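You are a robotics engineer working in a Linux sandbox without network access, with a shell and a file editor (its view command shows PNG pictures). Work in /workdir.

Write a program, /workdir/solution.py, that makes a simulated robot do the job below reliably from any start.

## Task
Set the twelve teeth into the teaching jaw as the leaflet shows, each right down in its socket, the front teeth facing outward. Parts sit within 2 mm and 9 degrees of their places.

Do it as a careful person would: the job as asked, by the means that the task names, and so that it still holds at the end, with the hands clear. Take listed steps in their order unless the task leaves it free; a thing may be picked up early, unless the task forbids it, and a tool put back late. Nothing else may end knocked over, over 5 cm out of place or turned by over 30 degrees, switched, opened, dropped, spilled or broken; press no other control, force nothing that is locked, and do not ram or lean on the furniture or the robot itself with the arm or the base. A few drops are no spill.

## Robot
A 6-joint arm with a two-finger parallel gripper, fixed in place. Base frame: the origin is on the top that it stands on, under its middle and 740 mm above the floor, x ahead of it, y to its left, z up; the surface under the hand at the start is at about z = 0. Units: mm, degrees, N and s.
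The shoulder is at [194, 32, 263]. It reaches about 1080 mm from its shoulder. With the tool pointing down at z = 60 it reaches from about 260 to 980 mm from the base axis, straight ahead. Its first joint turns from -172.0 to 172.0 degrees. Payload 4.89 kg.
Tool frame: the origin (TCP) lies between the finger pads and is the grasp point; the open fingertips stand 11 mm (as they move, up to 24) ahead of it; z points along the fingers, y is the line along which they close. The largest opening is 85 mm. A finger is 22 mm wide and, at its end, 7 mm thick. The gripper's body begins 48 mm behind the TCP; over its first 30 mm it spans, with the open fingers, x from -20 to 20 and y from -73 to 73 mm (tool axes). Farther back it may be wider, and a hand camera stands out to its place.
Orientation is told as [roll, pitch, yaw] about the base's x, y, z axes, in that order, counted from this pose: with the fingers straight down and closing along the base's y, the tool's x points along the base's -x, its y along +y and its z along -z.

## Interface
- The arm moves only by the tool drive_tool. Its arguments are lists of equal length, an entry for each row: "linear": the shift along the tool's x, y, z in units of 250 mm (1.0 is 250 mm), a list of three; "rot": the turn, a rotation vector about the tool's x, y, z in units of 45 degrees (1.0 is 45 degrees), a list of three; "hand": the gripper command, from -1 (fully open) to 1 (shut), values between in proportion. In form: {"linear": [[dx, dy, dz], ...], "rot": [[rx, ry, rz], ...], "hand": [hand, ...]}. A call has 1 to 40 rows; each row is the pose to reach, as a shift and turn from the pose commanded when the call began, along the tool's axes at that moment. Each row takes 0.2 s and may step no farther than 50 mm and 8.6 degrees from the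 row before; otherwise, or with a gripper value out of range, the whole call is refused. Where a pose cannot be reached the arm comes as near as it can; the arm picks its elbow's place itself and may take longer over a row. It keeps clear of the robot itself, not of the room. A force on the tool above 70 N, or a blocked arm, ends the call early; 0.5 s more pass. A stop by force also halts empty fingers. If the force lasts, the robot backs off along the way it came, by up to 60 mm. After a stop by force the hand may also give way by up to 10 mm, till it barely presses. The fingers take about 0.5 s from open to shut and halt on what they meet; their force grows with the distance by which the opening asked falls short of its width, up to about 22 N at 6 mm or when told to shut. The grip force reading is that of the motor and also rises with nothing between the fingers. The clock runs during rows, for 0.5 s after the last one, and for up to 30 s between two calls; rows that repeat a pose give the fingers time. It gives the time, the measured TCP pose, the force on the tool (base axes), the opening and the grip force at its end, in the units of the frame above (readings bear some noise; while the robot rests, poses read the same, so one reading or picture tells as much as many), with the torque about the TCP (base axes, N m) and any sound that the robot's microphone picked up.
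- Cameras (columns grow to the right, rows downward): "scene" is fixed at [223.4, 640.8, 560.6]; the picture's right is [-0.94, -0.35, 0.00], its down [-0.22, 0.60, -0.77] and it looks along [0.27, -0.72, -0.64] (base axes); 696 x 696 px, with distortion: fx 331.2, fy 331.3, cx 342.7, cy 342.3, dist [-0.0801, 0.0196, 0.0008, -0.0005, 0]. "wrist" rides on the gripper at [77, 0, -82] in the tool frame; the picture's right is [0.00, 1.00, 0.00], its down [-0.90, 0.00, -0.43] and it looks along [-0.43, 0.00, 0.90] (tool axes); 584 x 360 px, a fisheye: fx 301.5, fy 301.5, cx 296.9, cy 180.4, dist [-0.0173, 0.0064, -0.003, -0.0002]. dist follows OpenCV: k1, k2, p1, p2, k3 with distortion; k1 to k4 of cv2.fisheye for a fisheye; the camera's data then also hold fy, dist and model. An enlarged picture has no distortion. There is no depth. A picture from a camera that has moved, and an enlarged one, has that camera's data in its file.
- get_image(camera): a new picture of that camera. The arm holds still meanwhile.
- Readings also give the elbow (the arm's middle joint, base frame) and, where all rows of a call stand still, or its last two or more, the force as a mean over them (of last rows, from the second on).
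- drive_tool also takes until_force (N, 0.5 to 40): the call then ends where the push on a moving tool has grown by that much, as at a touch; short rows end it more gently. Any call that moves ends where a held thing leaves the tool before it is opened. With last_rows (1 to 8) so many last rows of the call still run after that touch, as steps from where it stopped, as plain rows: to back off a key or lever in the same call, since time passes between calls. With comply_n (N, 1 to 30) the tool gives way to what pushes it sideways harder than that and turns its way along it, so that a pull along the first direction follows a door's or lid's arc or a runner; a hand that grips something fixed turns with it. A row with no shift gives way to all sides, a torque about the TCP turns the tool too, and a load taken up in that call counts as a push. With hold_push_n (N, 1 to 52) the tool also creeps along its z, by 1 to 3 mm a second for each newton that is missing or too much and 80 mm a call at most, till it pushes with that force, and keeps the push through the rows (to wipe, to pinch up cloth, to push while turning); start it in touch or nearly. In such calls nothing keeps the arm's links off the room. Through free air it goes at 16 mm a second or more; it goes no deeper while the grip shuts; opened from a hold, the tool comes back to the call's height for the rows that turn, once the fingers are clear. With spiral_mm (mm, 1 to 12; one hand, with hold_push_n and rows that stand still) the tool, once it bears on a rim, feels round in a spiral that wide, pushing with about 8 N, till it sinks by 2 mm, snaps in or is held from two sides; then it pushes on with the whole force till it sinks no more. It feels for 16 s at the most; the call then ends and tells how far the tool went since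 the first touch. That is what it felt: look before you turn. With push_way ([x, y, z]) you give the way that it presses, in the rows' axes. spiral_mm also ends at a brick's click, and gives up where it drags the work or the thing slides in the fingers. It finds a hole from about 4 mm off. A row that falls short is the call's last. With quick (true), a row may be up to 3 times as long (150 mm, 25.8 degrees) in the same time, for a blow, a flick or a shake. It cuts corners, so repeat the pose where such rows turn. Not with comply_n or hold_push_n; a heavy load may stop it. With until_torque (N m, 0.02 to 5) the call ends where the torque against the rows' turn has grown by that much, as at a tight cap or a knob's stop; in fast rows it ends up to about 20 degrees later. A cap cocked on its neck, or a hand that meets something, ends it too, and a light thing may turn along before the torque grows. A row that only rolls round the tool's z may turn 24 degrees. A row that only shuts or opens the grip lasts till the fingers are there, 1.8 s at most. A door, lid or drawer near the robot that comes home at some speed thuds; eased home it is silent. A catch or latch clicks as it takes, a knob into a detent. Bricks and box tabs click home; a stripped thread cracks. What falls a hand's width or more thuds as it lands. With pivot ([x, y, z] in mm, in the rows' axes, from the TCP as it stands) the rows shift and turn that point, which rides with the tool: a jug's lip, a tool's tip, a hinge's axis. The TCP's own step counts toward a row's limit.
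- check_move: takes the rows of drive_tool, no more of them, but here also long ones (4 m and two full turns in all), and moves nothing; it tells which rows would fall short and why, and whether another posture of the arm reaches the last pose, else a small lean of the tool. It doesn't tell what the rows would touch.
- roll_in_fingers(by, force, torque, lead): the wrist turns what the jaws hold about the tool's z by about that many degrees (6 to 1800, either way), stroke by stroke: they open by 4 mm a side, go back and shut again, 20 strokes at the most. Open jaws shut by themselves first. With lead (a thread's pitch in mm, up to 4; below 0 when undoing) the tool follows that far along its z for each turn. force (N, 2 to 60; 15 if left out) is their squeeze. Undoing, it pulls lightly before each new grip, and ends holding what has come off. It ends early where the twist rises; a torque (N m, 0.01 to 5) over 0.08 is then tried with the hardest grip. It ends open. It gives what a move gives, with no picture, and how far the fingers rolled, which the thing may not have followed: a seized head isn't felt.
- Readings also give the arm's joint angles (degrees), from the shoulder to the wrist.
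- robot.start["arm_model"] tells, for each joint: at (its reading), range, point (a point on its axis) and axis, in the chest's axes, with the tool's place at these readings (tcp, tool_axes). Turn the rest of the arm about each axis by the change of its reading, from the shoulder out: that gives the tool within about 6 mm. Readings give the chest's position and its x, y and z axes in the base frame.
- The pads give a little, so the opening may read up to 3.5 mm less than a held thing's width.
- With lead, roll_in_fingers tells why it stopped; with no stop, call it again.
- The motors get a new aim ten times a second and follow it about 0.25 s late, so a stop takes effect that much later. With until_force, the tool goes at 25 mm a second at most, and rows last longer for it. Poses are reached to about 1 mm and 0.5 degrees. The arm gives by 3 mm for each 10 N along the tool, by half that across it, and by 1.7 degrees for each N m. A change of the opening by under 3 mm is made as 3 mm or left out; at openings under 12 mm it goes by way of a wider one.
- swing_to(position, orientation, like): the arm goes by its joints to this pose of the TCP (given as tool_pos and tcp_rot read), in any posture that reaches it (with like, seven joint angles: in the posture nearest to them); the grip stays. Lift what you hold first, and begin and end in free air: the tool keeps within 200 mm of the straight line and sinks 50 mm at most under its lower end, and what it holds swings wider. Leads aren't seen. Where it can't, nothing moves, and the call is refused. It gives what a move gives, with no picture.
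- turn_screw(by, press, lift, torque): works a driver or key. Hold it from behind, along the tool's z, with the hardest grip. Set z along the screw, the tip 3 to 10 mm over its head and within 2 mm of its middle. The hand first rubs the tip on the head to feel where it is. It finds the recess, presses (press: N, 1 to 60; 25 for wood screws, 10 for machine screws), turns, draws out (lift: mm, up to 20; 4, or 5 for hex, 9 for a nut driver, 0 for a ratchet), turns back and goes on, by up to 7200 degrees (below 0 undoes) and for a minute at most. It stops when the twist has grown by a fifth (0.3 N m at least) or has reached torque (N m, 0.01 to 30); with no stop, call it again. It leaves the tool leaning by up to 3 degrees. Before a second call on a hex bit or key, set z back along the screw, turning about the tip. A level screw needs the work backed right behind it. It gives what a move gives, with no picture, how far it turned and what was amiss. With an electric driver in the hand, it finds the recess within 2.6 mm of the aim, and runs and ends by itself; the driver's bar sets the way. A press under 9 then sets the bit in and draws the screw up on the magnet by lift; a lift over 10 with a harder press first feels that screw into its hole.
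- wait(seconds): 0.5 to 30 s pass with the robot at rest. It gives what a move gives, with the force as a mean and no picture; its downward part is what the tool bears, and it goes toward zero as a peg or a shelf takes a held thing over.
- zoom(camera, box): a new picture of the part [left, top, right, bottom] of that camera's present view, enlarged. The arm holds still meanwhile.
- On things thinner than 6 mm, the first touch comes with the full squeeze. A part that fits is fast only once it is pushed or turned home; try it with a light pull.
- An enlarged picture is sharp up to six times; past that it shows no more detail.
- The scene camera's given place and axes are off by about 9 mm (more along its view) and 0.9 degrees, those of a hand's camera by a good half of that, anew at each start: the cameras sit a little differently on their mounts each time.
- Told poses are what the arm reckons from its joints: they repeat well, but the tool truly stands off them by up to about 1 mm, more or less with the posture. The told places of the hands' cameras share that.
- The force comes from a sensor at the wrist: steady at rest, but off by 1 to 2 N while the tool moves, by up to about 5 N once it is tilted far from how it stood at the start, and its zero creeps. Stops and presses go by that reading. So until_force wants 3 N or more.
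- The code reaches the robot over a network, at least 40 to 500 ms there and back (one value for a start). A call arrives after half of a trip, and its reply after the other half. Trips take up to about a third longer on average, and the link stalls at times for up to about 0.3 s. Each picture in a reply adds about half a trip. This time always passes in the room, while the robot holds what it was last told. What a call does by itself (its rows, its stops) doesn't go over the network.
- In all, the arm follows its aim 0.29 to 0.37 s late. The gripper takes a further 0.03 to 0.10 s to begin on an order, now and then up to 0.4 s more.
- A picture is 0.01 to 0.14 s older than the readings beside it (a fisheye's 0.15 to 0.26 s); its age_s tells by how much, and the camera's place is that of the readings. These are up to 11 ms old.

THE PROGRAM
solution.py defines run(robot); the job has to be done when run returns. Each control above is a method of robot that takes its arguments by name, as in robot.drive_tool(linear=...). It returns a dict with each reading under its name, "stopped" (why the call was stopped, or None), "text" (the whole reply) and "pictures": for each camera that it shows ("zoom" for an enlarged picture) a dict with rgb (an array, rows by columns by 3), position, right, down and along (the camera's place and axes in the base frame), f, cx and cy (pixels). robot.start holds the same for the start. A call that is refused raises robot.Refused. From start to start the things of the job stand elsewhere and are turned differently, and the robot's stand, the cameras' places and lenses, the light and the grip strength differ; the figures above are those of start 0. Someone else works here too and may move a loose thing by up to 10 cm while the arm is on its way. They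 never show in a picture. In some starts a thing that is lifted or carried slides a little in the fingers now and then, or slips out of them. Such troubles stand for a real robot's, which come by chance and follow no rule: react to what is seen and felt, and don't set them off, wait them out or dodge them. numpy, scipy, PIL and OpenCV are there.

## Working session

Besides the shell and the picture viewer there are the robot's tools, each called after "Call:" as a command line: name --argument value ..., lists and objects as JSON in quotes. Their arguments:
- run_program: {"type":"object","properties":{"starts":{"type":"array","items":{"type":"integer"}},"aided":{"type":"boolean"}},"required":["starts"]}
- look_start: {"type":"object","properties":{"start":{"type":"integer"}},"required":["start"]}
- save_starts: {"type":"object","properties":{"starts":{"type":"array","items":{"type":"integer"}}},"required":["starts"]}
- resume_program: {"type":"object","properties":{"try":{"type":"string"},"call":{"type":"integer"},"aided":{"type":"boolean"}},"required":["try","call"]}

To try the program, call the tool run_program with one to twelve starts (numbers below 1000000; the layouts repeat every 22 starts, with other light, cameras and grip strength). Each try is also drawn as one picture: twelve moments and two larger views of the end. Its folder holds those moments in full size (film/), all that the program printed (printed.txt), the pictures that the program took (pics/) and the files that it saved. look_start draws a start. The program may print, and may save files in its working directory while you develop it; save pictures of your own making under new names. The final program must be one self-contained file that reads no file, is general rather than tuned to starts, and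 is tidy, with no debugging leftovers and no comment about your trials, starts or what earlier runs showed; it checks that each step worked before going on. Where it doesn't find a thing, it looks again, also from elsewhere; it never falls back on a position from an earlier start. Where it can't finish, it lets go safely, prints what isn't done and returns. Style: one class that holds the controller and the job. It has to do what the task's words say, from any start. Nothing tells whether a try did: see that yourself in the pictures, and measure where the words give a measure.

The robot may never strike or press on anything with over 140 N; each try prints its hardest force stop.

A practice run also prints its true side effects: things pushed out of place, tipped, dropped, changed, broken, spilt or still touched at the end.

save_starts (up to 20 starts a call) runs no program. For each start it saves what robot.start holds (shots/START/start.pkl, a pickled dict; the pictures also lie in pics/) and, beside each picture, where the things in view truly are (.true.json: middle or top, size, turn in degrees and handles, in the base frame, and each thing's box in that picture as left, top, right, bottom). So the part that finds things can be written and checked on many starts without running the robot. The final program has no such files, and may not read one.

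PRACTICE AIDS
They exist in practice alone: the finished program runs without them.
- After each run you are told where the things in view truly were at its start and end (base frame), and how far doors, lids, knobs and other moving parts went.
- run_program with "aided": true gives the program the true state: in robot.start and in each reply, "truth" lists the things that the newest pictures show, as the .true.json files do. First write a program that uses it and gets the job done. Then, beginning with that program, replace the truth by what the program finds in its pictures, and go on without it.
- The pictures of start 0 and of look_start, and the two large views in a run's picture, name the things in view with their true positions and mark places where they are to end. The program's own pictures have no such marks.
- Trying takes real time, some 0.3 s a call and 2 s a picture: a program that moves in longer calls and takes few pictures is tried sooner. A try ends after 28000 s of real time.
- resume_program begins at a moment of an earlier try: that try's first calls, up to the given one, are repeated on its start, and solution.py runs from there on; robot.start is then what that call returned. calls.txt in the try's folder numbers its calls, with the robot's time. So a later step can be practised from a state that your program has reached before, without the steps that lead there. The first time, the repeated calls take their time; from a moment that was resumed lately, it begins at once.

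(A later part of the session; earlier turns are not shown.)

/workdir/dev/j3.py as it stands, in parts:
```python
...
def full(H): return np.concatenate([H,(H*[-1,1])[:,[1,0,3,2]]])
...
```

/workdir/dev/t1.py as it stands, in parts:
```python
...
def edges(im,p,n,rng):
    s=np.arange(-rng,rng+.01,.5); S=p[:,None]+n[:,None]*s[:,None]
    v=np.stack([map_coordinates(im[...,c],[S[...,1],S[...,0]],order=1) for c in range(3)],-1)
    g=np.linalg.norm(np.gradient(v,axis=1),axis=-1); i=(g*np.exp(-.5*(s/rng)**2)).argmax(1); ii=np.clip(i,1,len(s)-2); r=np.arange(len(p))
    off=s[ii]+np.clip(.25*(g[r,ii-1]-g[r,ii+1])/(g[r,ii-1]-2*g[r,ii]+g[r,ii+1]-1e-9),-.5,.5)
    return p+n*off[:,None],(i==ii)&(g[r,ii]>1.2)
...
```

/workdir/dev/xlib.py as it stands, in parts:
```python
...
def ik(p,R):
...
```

```bash
mkdir -p /workdir/src; cd /workdir; cat > src/a_geometry.py <<'E'
"""Sets twelve model teeth into a teaching jaw, in the order of its leaflet.

The hand camera is calibrated on the jaw's sockets. Each tooth's kind and pose come from fitting
its outline in several pictures. A tooth goes straight into its socket where one grip suits both
places; otherwise it is first stood in a hole of the tooth board, or laid down in the open.

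Poses are 4 x 4 matrices, lengths are in mm and angles in degrees.
"""
import itertools
import math
from functools import lru_cache
from types import SimpleNamespace as Record

import cv2
import numpy as np
from scipy.optimize import least_squares
from scipy.spatial import ConvexHull
from scipy.spatial.transform import Rotation

UP = np.array([0.0, 0.0, 1.0])

# A tooth's frame: the origin is at the root's tip, z runs to the crown and -y is its outer face.
# root: half widths at the outer and inner face, half depth.
# crown: (z, half width, y of the outer face, y of the inner face) for each level.
# hold: the (y, z) at which the crown is widest in x, and the z at which it is widest in y.
TEETH = {
    'molar': Record(
        root=(11.7, 11.7, 11.2), keyed=False, hold=((0, 33), 31),
        crown=[(20, 12.25, -11.6, 11.6), (23.4, 14.3, -14, 14), (27.4, 15.6, -15, 15),
               (32.3, 16.15, -15.2, 15.2), (36.4, 15.95, -14.7, 14.7), (38.4, 15.1, -13.8, 13.8),
               (42.7, 11.6, -10.9, 10.9)]),
    'premolar': Record(
        root=(5.93, 5.93, 8.13), keyed=False, hold=((0, 35), 32.5),
        crown=[(20, 6.55, -8.7, 8.7), (23.5, 8, -10.65, 10.65), (27.6, 9.25, -11.35, 11.35),
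               (33.7, 10.2, -11.6, 11.6), (37.7, 10.05, -11, 11), (39.7, 9.35, -10, 10),
               (43, 5, -8.45, 8.45), (44.3, 1.9, -8, 8)]),
    'canine': Record(
        root=(6.23, 3.97, 8.29), keyed=True, hold=((-0.3, 37), 28),
        crown=[(20.2, 7.05, -8.7, 8.75), (23.4, 8.35, -9.9, 10.2), (27.6, 9.15, -10.45, 10.7),
               (34.4, 9.9, -9.9, 10.15), (41.5, 9.75, -8.1, 6.35), (46.1, 7.3, -6.3, 3.35),
               (51.9, 2.65, -3.5, 0), (52.5, 1.55, -2.8, -0.65)]),
    'incisor': Record(
        root=(5.05, 2.85, 6.8), keyed=True, hold=((-1.5, 39), 27.5),
        crown=[(20.4, 5.45, -7.35, 7.3), (23.1, 6.35, -8.1, 8.3), (26.8, 7, -8.5, 8.6),
               (32.3, 7.75, -7.95, 8.15), (37.8, 8.2, -6.9, 4.55), (43, 8.3, -5.45, 1.15),
               (46.8, 8.2, -4.05, -1.25)]),
}
ROOT_TAPER = [(0, 0.49), (5, 0.81), (10.2, 1), (20.1, 1)]
TOOTH_MIDDLE = (0, 0, 25)

# The jaw's frame lies in the top of the gum, with the front teeth towards -y. Its right half:
# kind, x, y, turn, width of the mouth at the outer and inner side, its length, half width of gum.
ARCH = [('molar', 67.44, 27.86, 73.9, 26.9, 26.9, 25.9, 18),
        ('premolar', 58.56, -0.09, 70.6, 15.3, 15.3, 19.9, 16),
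        ('premolar', 50.06, -21.83, 66.3, 15.3, 15.3, 19.9, 15.5),
        ('canine', 39.56, -42.34, 58.5, 17.2, 11.4, 19.9, 14.5),
        ('incisor', 26.56, -58.97, 43.1, 13.8, 8.9, 16.9, 13),
        ('incisor', 9.71, -68.44, 12.9, 13.8, 8.9, 16.9, 13)]
BUILT_IN_MOLAR = (76.0, 60.3, 76.0)
JAW_BASE = [(0, -96), (60, -69), (108, 55), (95, 91)]
GUM_HEIGHT, SOCKET_DEPTH = 50, 20

# The board's frame lies in the table top, with the leaflet towards +y.
BOARD, HOLDER, HOLDER_X = (330, 110, 12), (88, 62, 28), 225
HOLE_SIZES = {'molar': (25.3, 24.3), 'premolar': (13.8, 18.3),
              'canine': (15.6, 18.3), 'incisor': (12.3, 15.3)}
HOLE_PLACES = {'molar': [(-167, -35), (283, 35)],
               'premolar': [(-225, -35), (167, -35), (167, 35), (225, 35)],
               'canine': [(225, -35), (283, -35)],
               'incisor': [(-283, -35), (-283, 35), (-225, 35), (-167, 35)]}
TABLE, WALL_Y, WALL_X = (620, 370), 395, 690

# The leaflet's frame lies in the middle of its lower front edge.
LEAFLET_WIDTH, LEAFLET_SECTION = 420, [(0, 0), (131, 270), (195, 0)]

SHOULDER = np.array([60.0, 0.0, 263.0])
UPPER_ARM, FOREARM, WRIST_SIDE, WRIST_LINK, HAND_LENGTH = 425, 392, 134, 100, 242
JOINT_RANGE = np.array([(-168, 168), (-60, 105), (12, 160), (-60, 265), (15, 165), (-171, 171)])
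PLINTH = ((-125, 153), (-225, 135), (68, 101))
MAST = ((-130, -50), (-200, -120), (100, 1200))
FULL_OPENING = 85.2
TRAVEL_HEIGHT = 92


def frame(shift=(0, 0, 0), turn=(0, 0, 0)):
    """The pose with this origin and rotation vector."""
    pose = np.eye(4)
    pose[:3, :3] = cv2.Rodrigues(np.radians(np.array(turn, float)))[0]
    pose[:3, 3] = shift
    return pose


def flat(x, y, z=0.0, yaw=0.0):
    return frame((x, y, z), (0, 0, yaw))


def from_axes(y, z, origin):
    pose = np.eye(4)
    pose[:3] = np.column_stack([np.cross(y, z), y, z, origin])
    return pose


def shifted(pose, by):
    pose = pose.copy()
    pose[:3, 3] += by
    return pose


def inverse(pose):
    return np.linalg.inv(pose)


def place(pose, points):
    return np.asarray(points, float) @ pose[:3, :3].T + pose[:3, 3]


def turn_of(pose):
    return Rotation.from_matrix(pose[:3, :3]).as_rotvec(degrees=True)


def yaw_of(pose):
    return math.degrees(math.atan2(pose[1, 0], pose[0, 0]))


def length(vector):
    return np.linalg.norm(vector, axis=-1)


def unit(vector):
    return np.asarray(vector, float) / (length(vector)[..., None] + 1e-12)


def angle(a, b):
    return math.degrees(math.acos(np.clip(unit(a) @ unit(b), -1, 1)))


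def gap(a, b, point=(0, 0, 0)):
    """How far two poses are apart at a point of their frame, and by what angle."""
    cosine = ((a[:3, :3] * b[:3, :3]).sum() - 1) / 2
    return length(place(a, point) - place(b, point)), math.degrees(math.acos(np.clip(cosine, -1, 1)))


def between(a, b, step, turn_step=7.0):
    """The poses on the straight way from a to b, without a."""
    distance, turn = gap(a, b)
    count = max(1, math.ceil(max(distance / step, turn / turn_step)))
    swing = turn_of(inverse(a) @ b)
    return [shifted(a @ frame(turn=swing * part), (b[:3, 3] - a[:3, 3]) * part)
            for part in np.arange(1, count + 1) / count]


def ramp(value, low, high):
    return np.clip((value - low) / (high - low), 0, 1)


DIRECTIONS = np.unique(np.round(unit(np.array(
    [d for d in itertools.product(range(-2, 3), repeat=3) if any(d)])), 6), axis=0)


def solid(corners, pale=False):
    """A convex body: its faces tell what it hides, its many bounds how far off a point is."""
    corners = np.array(corners, float)
    faces = DIRECTIONS
    if len(corners) < 20:
        faces = np.unique(np.round(ConvexHull(corners).equations[:, :3], 6), axis=0)
    faces, bounds = (np.column_stack([normals, -(corners @ normals.T).max(0)])
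                     for normals in (faces, np.unique(np.vstack([faces, DIRECTIONS]), axis=0)))
    centre = (corners.min(0) + corners.max(0)) / 2
    return Record(corners=corners, faces=faces, bounds=bounds, centre=centre,
                  radius=length(corners - centre).max(), pale=pale)


def block(x, y, z, pale=False):
    return solid(list(itertools.product(x, y, z)), pale)


def moved(solids, pose):
    back = inverse(pose)
    return [Record(corners=place(pose, s.corners), faces=s.faces @ back, bounds=s.bounds @ back,
                   centre=place(pose, s.centre), radius=s.radius, pale=s.pale) for s in solids]


def clearance(balls, solids, enough=25.0):
    """The least distance from balls (x, y, z, radius) to the solids, up to `enough`."""
    least = enough
    low, high = balls[:, :3].min(0), balls[:, :3].max(0)
    widest = balls[:, 3].max()
    for body in solids:
        if length(body.centre - np.clip(body.centre, low, high)) > body.radius + widest + least:
            continue
        near = balls[length(balls[:, :3] - body.centre) - balls[:, 3] < body.radius + least]
        for planes in (body.faces[:8], body.bounds):
            distance = (near[:, :3] @ planes[:, :3].T + planes[:, 3]).max(1) - near[:, 3]
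            near = near[distance < least]
        least = distance.min(initial=least)
    return least


def hidden(eye, points, solids):
    """Which points have a solid between them and the eye."""
    rays = points - eye
    reach = length(rays)
    result = np.zeros(len(points), bool)
    for body in solids:
        offset = body.centre - eye
        near = offset @ offset - (rays @ offset / reach) ** 2 < body.radius ** 2
        if near.any():
            rate = rays[near] @ body.faces[:, :3].T
            rate[rate == 0] = 1e-9
            cross = -(body.faces[:, :3] @ eye + body.faces[:, 3]) / rate
            enter = np.where(rate < 0, cross, 0).max(1).clip(0)
            leave = np.where(rate > 0, cross, 1).min(1)
            result[near] |= enter < np.minimum(leave, 1 - 1.0 / reach[near])
    return result


def balls_at(points, radius=0.0):
    points = np.reshape(points, (-1, 3))
    return np.column_stack([points, np.full(len(points), radius)])


def rod(start, end, radius):
    count = math.ceil(length(np.subtract(end, start)) / (0.8 * radius)) + 1
    return balls_at(np.linspace(start, end, count), radius)


def carried(pose, balls):
    return np.column_stack([place(pose, balls[:, :3]), balls[:, 3]])


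def rim(corners, z, spacing=2.0):
    """Points along the sides of a level polygon, each with its side's direction."""
    rows = []
    for start, end in zip(corners, np.roll(corners, -1, axis=0)):
        side = length(end - start)
        for part in np.linspace(1.5 / side, 1 - 1.5 / side, max(3, int(side / spacing))):
            rows.append([*(start + (end - start) * part), z, *unit(end - start), 0])
    return np.array(rows)


def rectangle(half_x, half_y, x=0.0, y=0.0):
    return np.array([(-1, -1), (1, -1), (1, 1), (-1, 1)]) * (half_x, half_y) + (x, y)


@lru_cache(None)
def tooth_shape(kind):
    """A tooth as two convex point sets, root and crown."""
    outer, inner, depth = TEETH[kind].root
    root = np.array([(side * width * scale, y * scale, z) for z, scale in ROOT_TAPER
                     for width, y in ((outer, -depth), (inner, depth)) for side in (-1, 1)])
    around = np.linspace(0, 2 * np.pi, 32, endpoint=False)
    u, v = (np.sign(t) * abs(t) ** 0.69 for t in (np.cos(around), np.sin(around)))
    crown = np.vstack([np.column_stack([width * u, (back + front + (back - front) * v) / 2, z + 0 * u])
                       for z, width, front, back in TEETH[kind].crown])
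    return Record(parts=(root, crown), points=np.vstack([root, crown]),
                  solids=[solid(root, True), solid(crown, True)],
                  balls=balls_at(np.vstack([root, crown[::2]])))


@lru_cache(None)
def jaw_shape():
    sockets, gum = [], []
    for (kind, x, y, yaw, outer, inner, size, width), side in itertools.product(ARCH, (1, -1)):
        top = flat(side * x, y, 0, side * yaw)
        mouth = place(top, np.array([(-outer, -size, 0), (outer, -size, 0),
                                     (inner, size, 0), (-inner, size, 0)]) / 2)[:, :2]
        sockets.append(Record(kind=kind, pose=shifted(top, -SOCKET_DEPTH * UP), mouth=mouth,
                              rim=rim(mouth, 0)))
        gum += moved([block((-outer / 2 - 5, outer / 2 + 5), (-width, width), (-SOCKET_DEPTH, 0))], top)
    x, y, yaw = BUILT_IN_MOLAR
    molars = []
    for side in (1, -1):
        top = flat(side * x, y, 0, side * yaw)
        gum += moved([block((-23, 23), (-19, 19), (-SOCKET_DEPTH, 0))], top)
        molars.append(shifted(top, -SOCKET_DEPTH * UP))
    base = solid([(side * x, y, z) for x, y in JAW_BASE for side in (1, -1)
                  for z in (BOARD[2] - GUM_HEIGHT, -SOCKET_DEPTH)], True)
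    crowns = [moved(tooth_shape('molar').solids[1:], pose)[0] for pose in molars]
    return Record(sockets=sockets, gum=gum, molars=molars, solids=gum + crowns + [base])


@lru_cache(None)
def board_shape():
    holes = [Record(kind=kind, pose=flat(x, y, BOARD[2]),
                    rim=rim(rectangle(*np.divide(HOLE_SIZES[kind], 2), x, y), HOLDER[2]))
             for kind, places in HOLE_PLACES.items() for x, y in places]
    holders = [block((x - HOLDER[0], x + HOLDER[0]), (-HOLDER[1], HOLDER[1]), (BOARD[2], HOLDER[2]))
               for x in (-HOLDER_X, HOLDER_X)]
    plate = block((-BOARD[0], BOARD[0]), (-BOARD[1], BOARD[1]), (0, BOARD[2]))
    table = block((-900, 900), (-600, 600), (-100, 0))
    walls = [block((-1500, 1500), (WALL_Y, 900), (-100, 1500)),
             block((-1200, -WALL_X), (-1500, 900), (-100, 1500))]
    return Record(holes=holes, holders=holders, solids=holders + [plate, table], walls=walls)


def fingertip(opening):
    """How far the fingertips stand ahead of the TCP."""
    return np.interp(opening, (0, 21, 34, 43, 64, 85), (24.2, 24, 23.2, 22.1, 17.6, 10.9))


@lru_cache(None)
def hand_shape(opening):
    """The hand in the tool's frame: balls for clearance, solids for what it hides."""
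    tip, half = fingertip(opening), opening / 2
    pad = itertools.product(np.linspace(-11, 11, 9), (half, half + 3.3, half + 6.6),
                            tip - np.array([0, 2.5, 5, 8, 11, 15, 20, 26, 32, 38]))
    back = itertools.product((-7.5, -2.5, 2.5, 7.5), (half + 10, half + 13.5),
                             tip - np.array([6.5, 10, 14, 19, 25, 31, 37]))
    joint, heel = (half + 7.5, tip - 45), (half + 28, tip - 53)
    knuckle = (58 + 0.11 * opening, -66 - 0.28 * opening)
    links = [rod((x, *start), (x, *end), 8) for x, (start, end) in
             [(side * 12, (joint, (13, -79))) for side in (-1, 1)] +
             [(side * 6, pair) for side in (-1, 1) for pair in ((joint, heel), (heel, knuckle))]]
    finger = np.vstack([balls_at(list(pad)), balls_at(list(back)), *links,
                        rod((0, *knuckle), (0, 30, -88), 14), rod((0, 0, -68), (0, 22, -72), 21),
                        rod((-43, 8, -102), (-43, 8, -125), 18), balls_at((84, 6, -103), 24)])
    body = [rod((0, 0, -118), (0, 0, -150), 42), rod((30, 0, -135), (70, 0, -120), 15)]
    solids = [block((-width, width), (side * near, side * far), z) for side in (-1, 1)
              for width, near, far, z in ((11.3, half - 0.3, half + 7, (tip - 38, tip + 0.3)),
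                                          (8, half + 6, half + 14, (tip - 45, tip - 6)),
                                          (20, half, half + 38, (-60, tip - 37)))]
    return Record(balls=np.vstack([finger, finger * (1, -1, 1, 1), *body]), solids=solids)


def joints_for(tool):
    """The six joint angles for a tool pose with the elbow up, or None if it is out of reach."""
    x, z = tool[:3, 0], tool[:3, 2]
    wx, wy, wz = tool[:3, 3] - HAND_LENGTH * z - SHOULDER
    if math.hypot(wx, wy) < WRIST_SIDE + 25:
        return None
    base = math.atan2(wy, wx) - math.asin(WRIST_SIDE / math.hypot(wx, wy))
    c, s = math.cos(base), math.sin(base)
    lean = math.atan2(-z[0] * c - z[1] * s, -z[2])
    out = wx * c + wy * s - WRIST_LINK * math.cos(lean)
    up = wz + WRIST_LINK * math.sin(lean)
    cosine = (out ** 2 + up ** 2 - UPPER_ARM ** 2 - FOREARM ** 2) / (2 * UPPER_ARM * FOREARM)
    if abs(cosine) > 1:
        return None
    elbow = math.acos(cosine)
    shoulder = math.atan2(out, up) - math.atan2(FOREARM * math.sin(elbow), UPPER_ARM + FOREARM * cosine)
    link = np.array([c * math.cos(lean), s * math.cos(lean), -math.sin(lean)])
    joints = np.degrees([base, shoulder, elbow, shoulder + elbow - lean,
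                         math.acos(max(-1, min(1, z[1] * c - z[0] * s))),
                         math.atan2(link @ tool[:3, 1], -link @ x)])
    inside = (joints > JOINT_RANGE[:, 0]) & (joints < JOINT_RANGE[:, 1])
    return joints if inside.all() else None


def arm_at(joints):
    """The tool pose at these joint angles, and the arm's joints and axes on the way there."""
    base, shoulder, elbow, wrist, swing, roll = np.radians(joints)
    out = np.array([math.cos(base), math.sin(base), 0])
    side = np.array([-out[1], out[0], 0])
    lean = shoulder + elbow - wrist
    link = out * math.cos(lean) - UP * math.sin(lean)
    z = side * math.cos(swing) - (out * math.sin(lean) + UP * math.cos(lean)) * math.sin(swing)
    at_elbow = SHOULDER + UPPER_ARM * (out * math.sin(shoulder) + UP * math.cos(shoulder))
    at_wrist = at_elbow + FOREARM * (out * math.sin(shoulder + elbow) + UP * math.cos(shoulder + elbow))
    at_hand = at_wrist + WRIST_SIDE * side + WRIST_LINK * link
    y = link * math.sin(roll) - np.cross(z, link) * math.cos(roll)
    return Record(tool=from_axes(y, z, at_hand + HAND_LENGTH * z), elbow=at_elbow, wrist=at_wrist,
                  hand=at_hand, side=side, link=link, z=z)


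def arm_balls(joints):
    """The arm as balls: its column with the upper arm, its forearm, and its wrist."""
    arm = arm_at(joints)
    side = arm.side
    column = [rod(SHOULDER - 130 * UP, SHOULDER, 68), rod(SHOULDER, SHOULDER + 145 * side, 64),
              rod(SHOULDER + 138 * side, arm.elbow + 138 * side, 52)]
    forearm = [rod(arm.elbow, arm.elbow + 145 * side, 62), rod(arm.elbow, arm.wrist, 46)]
    wrist = [rod(arm.wrist - 10 * side, arm.wrist + WRIST_SIDE * side, 46),
             rod(arm.hand - (WRIST_LINK + 15) * arm.link, arm.hand, 46),
             rod(arm.hand - 15 * arm.z, arm.hand + 100 * arm.z, 45)]
    return np.vstack(column), np.vstack(forearm), np.vstack(wrist)


def ball_gap(these, those):
    return (length(these[:, None, :3] - those[:, :3]) - these[:, None, 3] - those[:, 3]).min()


@lru_cache(None)
def grips(kind):
    """Ways to hold a tooth, best first: the tool's pose in the tooth's frame, width and cost."""
    (hold_y, hold_x_z), hold_y_z = TEETH[kind].hold
    points = tooth_shape(kind).points
    slants = [0] + [sign * a for a in (12, 25, 37, 47, 57, 70, 90, 110, 125, 137, 150) for sign in (1, -1)]
    ways = []
    for (closing, centre, cost), roll, slant in itertools.product(
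            [((0, 1, 0), (0, 0, hold_y_z), 0), ((1, 0, 0), (0, hold_y, hold_x_z), 8)],
            (0, -15, 15, -30, 30), slants + [180]):
        y = place(flat(0, 0, 0, roll), closing)
        z = place(frame(turn=y * slant), -UP)
        ways.append((y, z, centre, cost + 0.9 * abs(roll) + 0.1 * min(abs(slant), 90)))
    for around in range(0, 360, 15):
        ways.append((UP, flat(0, 0, 0, around)[:3, 0], (0, 0, points[:, 2].max() / 2), 30))
    result = []
    for (y, z, centre, cost), side, bite, offset in itertools.product(
            ways, (1, -1), (12, 9.5, 7, 4.5), (0, -2, 2, -5, 5)):
        reach = points @ y
        width = reach.max() - reach.min()
        centre = centre + y * ((reach.max() + reach.min()) / 2 - y @ centre)
        pose = from_axes(side * y, z, centre) @ frame((offset, 0, bite - fingertip(width)))
        root_hidden = pose[2, 0] > 0.25
        result.append(Record(pose=pose, width=width, cost=cost + 0.6 * abs(offset) + 10 * root_hidden +
                             (12 - bite) ** 2 / 8))
    return sorted(result, key=lambda grip: grip.cost)


E
cat > src/b_vision.py <<'E'
def read_pose(reply):
    pose = frame(reply['tool_pos'])
    pose[:3, :3] = Rotation.from_euler('xyz', reply['tcp_rot'], degrees=True).as_matrix() * (-1, 1, -1)
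    return pose


def camera_pose(picture):
    pose = frame(picture['position'])
    axes = np.column_stack([picture['right'], picture['down'], picture['along']])
    pose[:3, :3] = Rotation.from_matrix(axes).as_matrix()
    return pose


def project(view, points, camera=None):
    """The pixels at which a view shows points, and the pixels per mm there."""
    camera = view.camera if camera is None else camera
    local = (points - camera[:3, 3]) @ camera[:3, :3]
    scale = view.f / np.maximum(local[..., 2], 1)
    return local[..., :2] * scale[..., None] + view.centre, scale


def sight(view, pixel):
    return unit(view.camera[:3, :3] @ np.append((pixel - view.centre) / view.f, 1))


def on_level(view, pixel, z):
    ray = sight(view, pixel)
    return view.camera[:3, 3] + ray * (z - view.camera[2, 3]) / min(ray[2], -0.05)


def sample(image, pixels):
    pixels = np.asarray(pixels, np.float32)
    return cv2.remap(image, pixels[..., 0], pixels[..., 1], cv2.INTER_LINEAR)


def in_picture(view, pixels, border=4):
    return ((pixels > border) & (pixels < np.array(view.colour.shape[1::-1]) - border)).all(-1)


def covered(view, solids, grow=0):
    """The mask of the pixels that show these solids."""
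    mask = np.zeros(view.colour.shape[:2], np.uint8)
    for body in solids:
        pixels = project(view, body.corners)[0].clip(-2e4, 2e4)
        cv2.fillConvexPoly(mask, cv2.convexHull(np.int32(np.round(pixels))), 1)
    return cv2.dilate(mask, np.ones((2 * int(grow) + 1,) * 2, np.uint8)) > 0


def tooth_outline(kind, view, pose, spacing):
    """Points on a tooth's outline (its own frame), their normals in the picture, and which are root."""
    hulls = []
    for part in tooth_shape(kind).parts:
        pixels, scale = project(view, place(pose, part))
        order = cv2.convexHull(np.float32(pixels), returnPoints=False)[:, 0]
        order = np.append(order, order[0])
        sides = np.diff(pixels[order], axis=0)
        hulls.append((part[order], pixels[order], unit(sides)[:, ::-1] * (1, -1), length(sides)))
    points, normals, roots = [], [], []
    for index, (corners, pixels, outward, sides) in enumerate(hulls):
        ends = np.append(0, np.cumsum(sides))
        marks = np.arange(0, ends[-1], spacing * scale[0])
        side = np.searchsorted(ends, marks, 'right') - 1
        part = ((marks - ends[side]) / sides[side])[:, None]
        at = pixels[side] * (1 - part) + pixels[side + 1] * part
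        _, other, other_outward, _ = hulls[1 - index]
        free = (at @ other_outward.T - (other[:-1] * other_outward).sum(1)).max(1) > 0.3 * scale[0]
        points.append((corners[side] * (1 - part) + corners[side + 1] * part)[free])
        normals.append(outward[side][free])
        roots.append(np.full(free.sum(), index == 0))
    return np.vstack(points), np.vstack(normals), np.concatenate(roots)


def rim_outline(rims, view, pose):
    """The same for points on straight edges."""
    start, end = (project(view, place(pose, rims[:, :3] + step * rims[:, 3:]))[0] for step in (0, 1))
    return rims[:, :3], unit(end - start)[:, ::-1] * (1, -1), np.zeros(len(rims), bool)


def find_edges(image, pixels, normals, scale, span):
    """How far along each normal the best edge lies (mm), and whether there is one.

    In a colour picture any edge counts; in a likelihood map only a fall along the normal.
    """
    pitch = span / 12
    steps = np.arange(-13, 14) * pitch
    values = sample(image, pixels[:, None] + (normals * scale[:, None])[:, None] * steps[:, None])
    change = values[:, :-2] - values[:, 2:]
    if image.ndim == 3:
        strength, least = length(change), 0.012 * np.clip(2 * pitch * scale, 0.5, 3)
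    else:
        strength, least = change, 0.12
    best = (strength * np.exp(-0.7 * (steps[1:-1] / span) ** 2)).argmax(1)
    inner, rows = best.clip(1, 23), np.arange(len(best))
    before, peak, after = (strength[rows, inner + k] for k in (-1, 0, 1))
    fine = np.clip((after - before) / (2 * np.maximum(2 * peak - before - after, 1e-9)), -0.5, 0.5)
    return (inner - 12 + fine) * pitch, (best == inner) & (peak > least)


def align(outline, pose, views, solids, spans, leeway, pivot=(0, 0, 0), layer='colour', prior=None,
          play=0.01):
    """Moves a model till its outline lies on the edges of the views.

    leeway is how far it may be off the prior pose (3 shifts and 3 turns, in its own frame); play is
    how far each view may be off the others. The score is the share of the outline that fits.
    """
    prior = pose if prior is None else prior
    centre = frame(pivot)
    stiffness = 1 / np.append(leeway, np.full(2 * len(views), play)) ** 2
    drift = np.zeros((len(views), 2))
    fit = Record(pose=pose, score=0.0, scores=np.zeros(len(views)), count=0, inside=[])
    for span in spans:
        slopes, offsets, owners, fit.inside = [], [], [], []
        seen = np.zeros(len(views))
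        for index, view in enumerate(views):
            points, normals, roots = outline(view, fit.pose)
            world = place(fit.pose, points)
            pixels, scale = project(view, world)
            pixels = pixels + drift[index] * scale[:, None]
            keep = in_picture(view, pixels) & ~hidden(view.camera[:3, 3], world, solids + view.hand)
            seen[index] = keep.sum()
            if not keep.any():
                continue
            points, normals, pixels, scale = points[keep], normals[keep], pixels[keep], scale[keep]
            fit.inside.append((view, pixels - 1.2 * normals * scale[:, None], roots[keep]))
            offset, found = find_edges(getattr(view, layer), pixels, normals, scale, span)
            depth = -((pixels - view.centre) / view.f * normals).sum(1)
            push = np.column_stack([normals, depth]) @ view.camera[:3, :3].T @ fit.pose[:3, :3]
            slope = np.zeros((len(points), len(stiffness)))
            slope[:, :3], slope[:, 3:6] = push, np.radians(np.cross(points - pivot, push))
            slope[:, 6 + 2 * index:8 + 2 * index] = normals
            slopes.append(slope[found])
            offsets.append(offset[found])
            owners.append(np.full(found.sum(), index))
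        fit.count = seen.sum()
        if sum(map(len, offsets)) < 8:
            fit.score, fit.scores = 0.0, 0 * seen
            break
        slopes, offsets = np.vstack(slopes), np.concatenate(offsets)
        away = inverse(prior @ centre) @ fit.pose @ centre
        away = np.concatenate([away[:3, 3], turn_of(away), drift.ravel()])
        step = np.zeros(len(stiffness))
        for width in (span / 2, span / 3, span / 4, span / 6):
            weight = 1 / (1 + ((offsets - slopes @ step) / width) ** 2) / (0.25 * span + 0.1) ** 2
            step = np.linalg.solve(slopes.T * weight @ slopes + np.diag(stiffness),
                                   slopes.T @ (weight * offsets) - stiffness * away)
        fit.pose = fit.pose @ centre @ frame(step[:3], step[3:6]) @ inverse(centre)
        drift += step[6:].reshape(-1, 2)
        good = np.exp(-0.5 * ((offsets - slopes @ step) / (span / 4)) ** 2)
        fit.scores = np.bincount(np.concatenate(owners), good, len(views)) / np.maximum(seen, 1)
        fit.score = good.sum() / fit.count
    return fit


def match_plan(view, layer, around, reach, pitch, patches, yaws):
    """Finds a flat pattern on the plane of the pose `around`, within `reach` of its origin.

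    patches are (polygon, weight), drawn in their order. Gives the pose and a score up to 1.
    """
    half = math.ceil(max(length(polygon).max() for polygon, _ in patches) / pitch)
    ticks = np.arange(-half - int(reach / pitch), half + int(reach / pitch) + 1) * pitch
    x, y = np.meshgrid(ticks, ticks)
    plan = sample(np.float32(layer), project(view, place(around, np.dstack([x, y, 0 * x])))[0])
    best = (around, -1.0)
    for yaw in yaws:
        pattern = np.zeros((2 * half + 1,) * 2, np.float32)
        for polygon, weight in patches:
            corners = polygon @ flat(0, 0, 0, yaw)[:2, :2].T / pitch + half
            cv2.fillPoly(pattern, [np.int32(np.round(corners * 16))], weight, shift=4)
        scores = cv2.matchTemplate(plan, pattern, cv2.TM_CCORR) / pattern.clip(0).sum()
        _, score, _, (column, row) = cv2.minMaxLoc(scores)
        if score > best[1]:
            best = (around @ flat(ticks[column + half], ticks[row + half], 0, yaw), score)
    return best


def balanced(view):
    """A view's colours with the cast of its most common hue taken out."""
    colour = cv2.GaussianBlur(view.colour, (0, 0), 1) + 0.02
    cast = np.median((colour / colour.mean(2, keepdims=True)).reshape(-1, 3), axis=0)
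    return np.moveaxis(colour / cast, 2, 0)


def match_board(view, around, reach, pitch, yaws):
    red, green, blue = balanced(view)
    bluish = ramp(np.log((green + blue) / (2 * red)), 0.22, 0.36)
    bluish *= ramp(green / np.median(green[bluish >= min(0.9, bluish.max())]), 0.55, 0.8)
    patches = [(rectangle(BOARD[0] + 35, BOARD[1] + 35), -1), (rectangle(*BOARD[:2]), 1),
               (rectangle(70, 60), 0)]
    patches += [(rectangle(*HOLDER[:2], x), -0.4) for x in (-HOLDER_X, HOLDER_X)]
    pose, score = match_plan(view, bluish, shifted(around, BOARD[2] * UP), reach, pitch, patches, yaws)
    return shifted(pose, -BOARD[2] * UP), score


def match_jaw(view, around, reach, pitch, yaws):
    red, green, _ = np.moveaxis(view.colour + 0.02, 2, 0)
    pink = ramp(np.log(red / green), 0.33, 0.5)
    pink *= ramp(red / np.median(red[pink >= min(0.9, pink.max())]), 0.55, 0.85)
    shape = jaw_shape()
    patches = [(np.array(JAW_BASE + [(-x, y) for x, y in JAW_BASE[::-1]]) * 1.1, -0.4)]
    patches += [(cv2.convexHull(np.float32(body.corners[:, :2]))[:, 0], 1) for body in shape.gum]
    patches += [(socket.mouth, -1) for socket in shape.sockets]
    patches += [(rectangle(14, 14, *pose[:2, 3]), -0.5) for pose in shape.molars]
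    return match_plan(view, pink, around, reach, pitch, patches, yaws)


def match_leaflet(view, board):
    brightness = view.colour[..., 0]
    pale = ramp(brightness / np.percentile(brightness, 92), 0.45, 0.65)
    half = LEAFLET_WIDTH / 2
    patches = [(rectangle(half + 30, 18, 0, -4), -1), (rectangle(half, 7, 0, 7), 1)]
    return match_plan(view, pale, board @ flat(0, 210), 170, 2, patches, np.arange(-20, 20.1, 1))


def crossing(views, pixels):
    """The point nearest to the lines of sight through these pixels, and how far they miss it."""
    eyes = [view.camera[:3, 3] for view in views]
    across = [np.eye(3) - np.outer(ray, ray) for ray in map(sight, views, pixels)]
    point = np.linalg.solve(sum(across) + 1e-9 * np.eye(3), sum(a @ eye for a, eye in zip(across, eyes)))
    return point, max(length(a @ (point - eye)) for a, eye in zip(across, eyes))


E
python3 - <<'E'
import sys,time
src=open('src/a_geometry.py').read()+open('src/b_vision.py').read(); exec(src)
T=read_pose(dict(tool_pos=[399.7,-299.2,199.6],tcp_rot=[10,20,30])); q=joints_for(T); print(q,gap(arm_at(q).tool,T))
sys.path.insert(0,'dev'); import xlib; print(xlib.ik(T[:3,3],T[:3,:3]))
t=time.time(); print(len(grips('molar')),time.time()-t, len(hand_shape(30).balls))
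S=jaw_shape().sockets
for last in (8,10):
    others=sum([moved(tooth_shape(s.kind).solids,s.pose) for i,s in enumerate(S) if i!=last],[])
    for w in (17,21):
        print(last,w,[round(clearance(carried(S[last].pose@frame((dx,0,47),(0,180,0)),hand_shape(w).balls),others),2) for dx in (-4,-3,-2,-1,0,1,2,3,4)])
t=time.time()
for i in range(100): clearance(carried(S[8].pose@frame((0,0,47),(0,180,0)),hand_shape(17).balls),others+jaw_shape().solids)
print(time.time()-t)
t=time.time()
for i in range(100): arm_balls(q)
print(time.time()-t)
E
```

```text
[-49.21802692  12.32368452 113.63477259 111.79182306 107.36111418
 -75.2767017 ] (np.float64(6.355287432313019e-14), 1.7075472925031877e-06)
[-49.21802692  12.32368452   0.         113.63477259 111.79182306
 107.36111418 -75.2767017 ]
10560 0.4201517105102539 783
8 17 [np.float64(-3.33), np.float64(-2.77), np.float64(-1.93), np.float64(-1.09), np.float64(-0.26), np.float64(-0.89), np.float64(-1.76), np.float64(-2.63), np.float64(-3.37)]
8 21 [np.float64(-1.6), np.float64(-1.1), np.float64(-0.6), np.float64(0.0), np.float64(0.84), np.float64(0.13), np.float64(-0.54), np.float64(-1.21), np.float64(-1.88)]
10 17 [np.float64(-3.14), np.float64(-2.45), np.float64(-1.66), np.float64(-0.87), np.float64(-0.8), np.float64(-1.77), np.float64(-2.61), np.float64(-3.44), np.float64(-4.2)]
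10 21 [np.float64(-1.34), np.float64(-0.9), np.float64(-0.44), np.float64(0.35), np.float64(0.16), np.float64(-0.67), np.float64(-1.47), np.float64(-1.97), np.float64(-2.47)]
0.16842389106750488
0.01832723617553711
```

```bash
cd /workdir; ls -la . src dev runs
```

```text
.:
total 5816
drwxr-xr-x  8 agent agent    4096 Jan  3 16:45 .
drwxr-xr-x 22 root  root     4096 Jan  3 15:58 ..
drwxr-xr-x  2 agent agent    4096 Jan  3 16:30 dev
-rw-r--r--  1 agent agent 1428518 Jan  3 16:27 hold.png
-rw-r--r--  1 agent agent 3325466 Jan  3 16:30 m1.png
-rw-r--r--  1 agent agent 1150974 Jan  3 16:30 m2.png
-rw-r--r--  1 agent agent     873 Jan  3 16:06 ov.py
drwxr-xr-x  2 agent agent    4096 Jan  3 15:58 pics
drwxr-xr-x 14 agent agent    4096 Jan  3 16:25 runs
drwxr-xr-x 27 agent agent    4096 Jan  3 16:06 shots
-rw-r--r--  1 agent agent    5063 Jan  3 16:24 solution.py
drwxr-xr-x  2 agent agent    4096 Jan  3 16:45 src
drwxr-xr-x  3 agent agent    4096 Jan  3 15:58 start0

dev:
total 88
drwxr-xr-x 2 agent agent 4096 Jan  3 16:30 .
drwxr-xr-x 8 agent agent 4096 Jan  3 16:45 ..
-rw-r--r-- 1 agent agent  738 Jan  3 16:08 e1.py
-rw-r--r-- 1 agent agent 1910 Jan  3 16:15 e2.py
-rw-r--r-- 1 agent agent 2627 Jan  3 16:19 e3.py
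-rw-r--r-- 1 agent agent  955 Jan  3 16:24 e4.py
-rw-r--r-- 1 agent agent 1175 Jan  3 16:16 g1.py
-rw-r--r-- 1 agent agent 1912 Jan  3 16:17 g2.py
-rw-r--r-- 1 agent agent 1115 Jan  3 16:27 g3.py
-rw-r--r-- 1 agent agent 1189 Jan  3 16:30 g4.py
-rw-r--r-- 1 agent agent  984 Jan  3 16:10 j1.py
-rw-r--r-- 1 agent agent 6225 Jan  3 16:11 j2.py
-rw-r--r-- 1 agent agent 2457 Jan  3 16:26 j3.py
-rw-r--r-- 1 agent agent  775 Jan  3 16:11 jawfit.pkl
-rw-r--r-- 1 agent agent  775 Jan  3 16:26 jawfit2.pkl
-rw-r--r-- 1 agent agent  509 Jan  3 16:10 mont.py
-rw-r--r-- 1 agent agent 4931 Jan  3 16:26 t1.py
-rw-r--r-- 1 agent agent 2210 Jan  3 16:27 toothfit.pkl
-rw-r--r-- 1 agent agent 4108 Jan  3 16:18 xlib.py

runs:
total 56
drwxr-xr-x 14 agent agent 4096 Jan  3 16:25 .
drwxr-xr-x  8 agent agent 4096 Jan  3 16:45 ..
drwxr-xr-x  3 agent agent 4096 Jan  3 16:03 002_start1
drwxr-xr-x  4 agent agent 4096 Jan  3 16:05 003_start1
drwxr-xr-x  4 agent agent 4096 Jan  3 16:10 005_start1
drwxr-xr-x  4 agent agent 4096 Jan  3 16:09 005_start14
drwxr-xr-x  4 agent agent 4096 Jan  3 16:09 005_start2
drwxr-xr-x  4 agent agent 4096 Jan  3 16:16 006_start16
drwxr-xr-x  4 agent agent 4096 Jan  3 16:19 007_start15
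drwxr-xr-x  4 agent agent 4096 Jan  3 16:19 007_start16
drwxr-xr-x  4 agent agent 4096 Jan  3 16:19 007_start2
drwxr-xr-x  4 agent agent 4096 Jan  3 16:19 007_start7
drwxr-xr-x  4 agent agent 4096 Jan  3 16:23 008_start15
drwxr-xr-x  4 agent agent 4096 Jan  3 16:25 009_start1

src:
total 40
drwxr-xr-x 2 agent agent  4096 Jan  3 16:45 .
drwxr-xr-x 8 agent agent  4096 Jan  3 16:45 ..
-rw-r--r-- 1 agent agent 18759 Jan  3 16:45 a_geometry.py
-rw-r--r-- 1 agent agent 10914 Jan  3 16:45 b_vision.py
```

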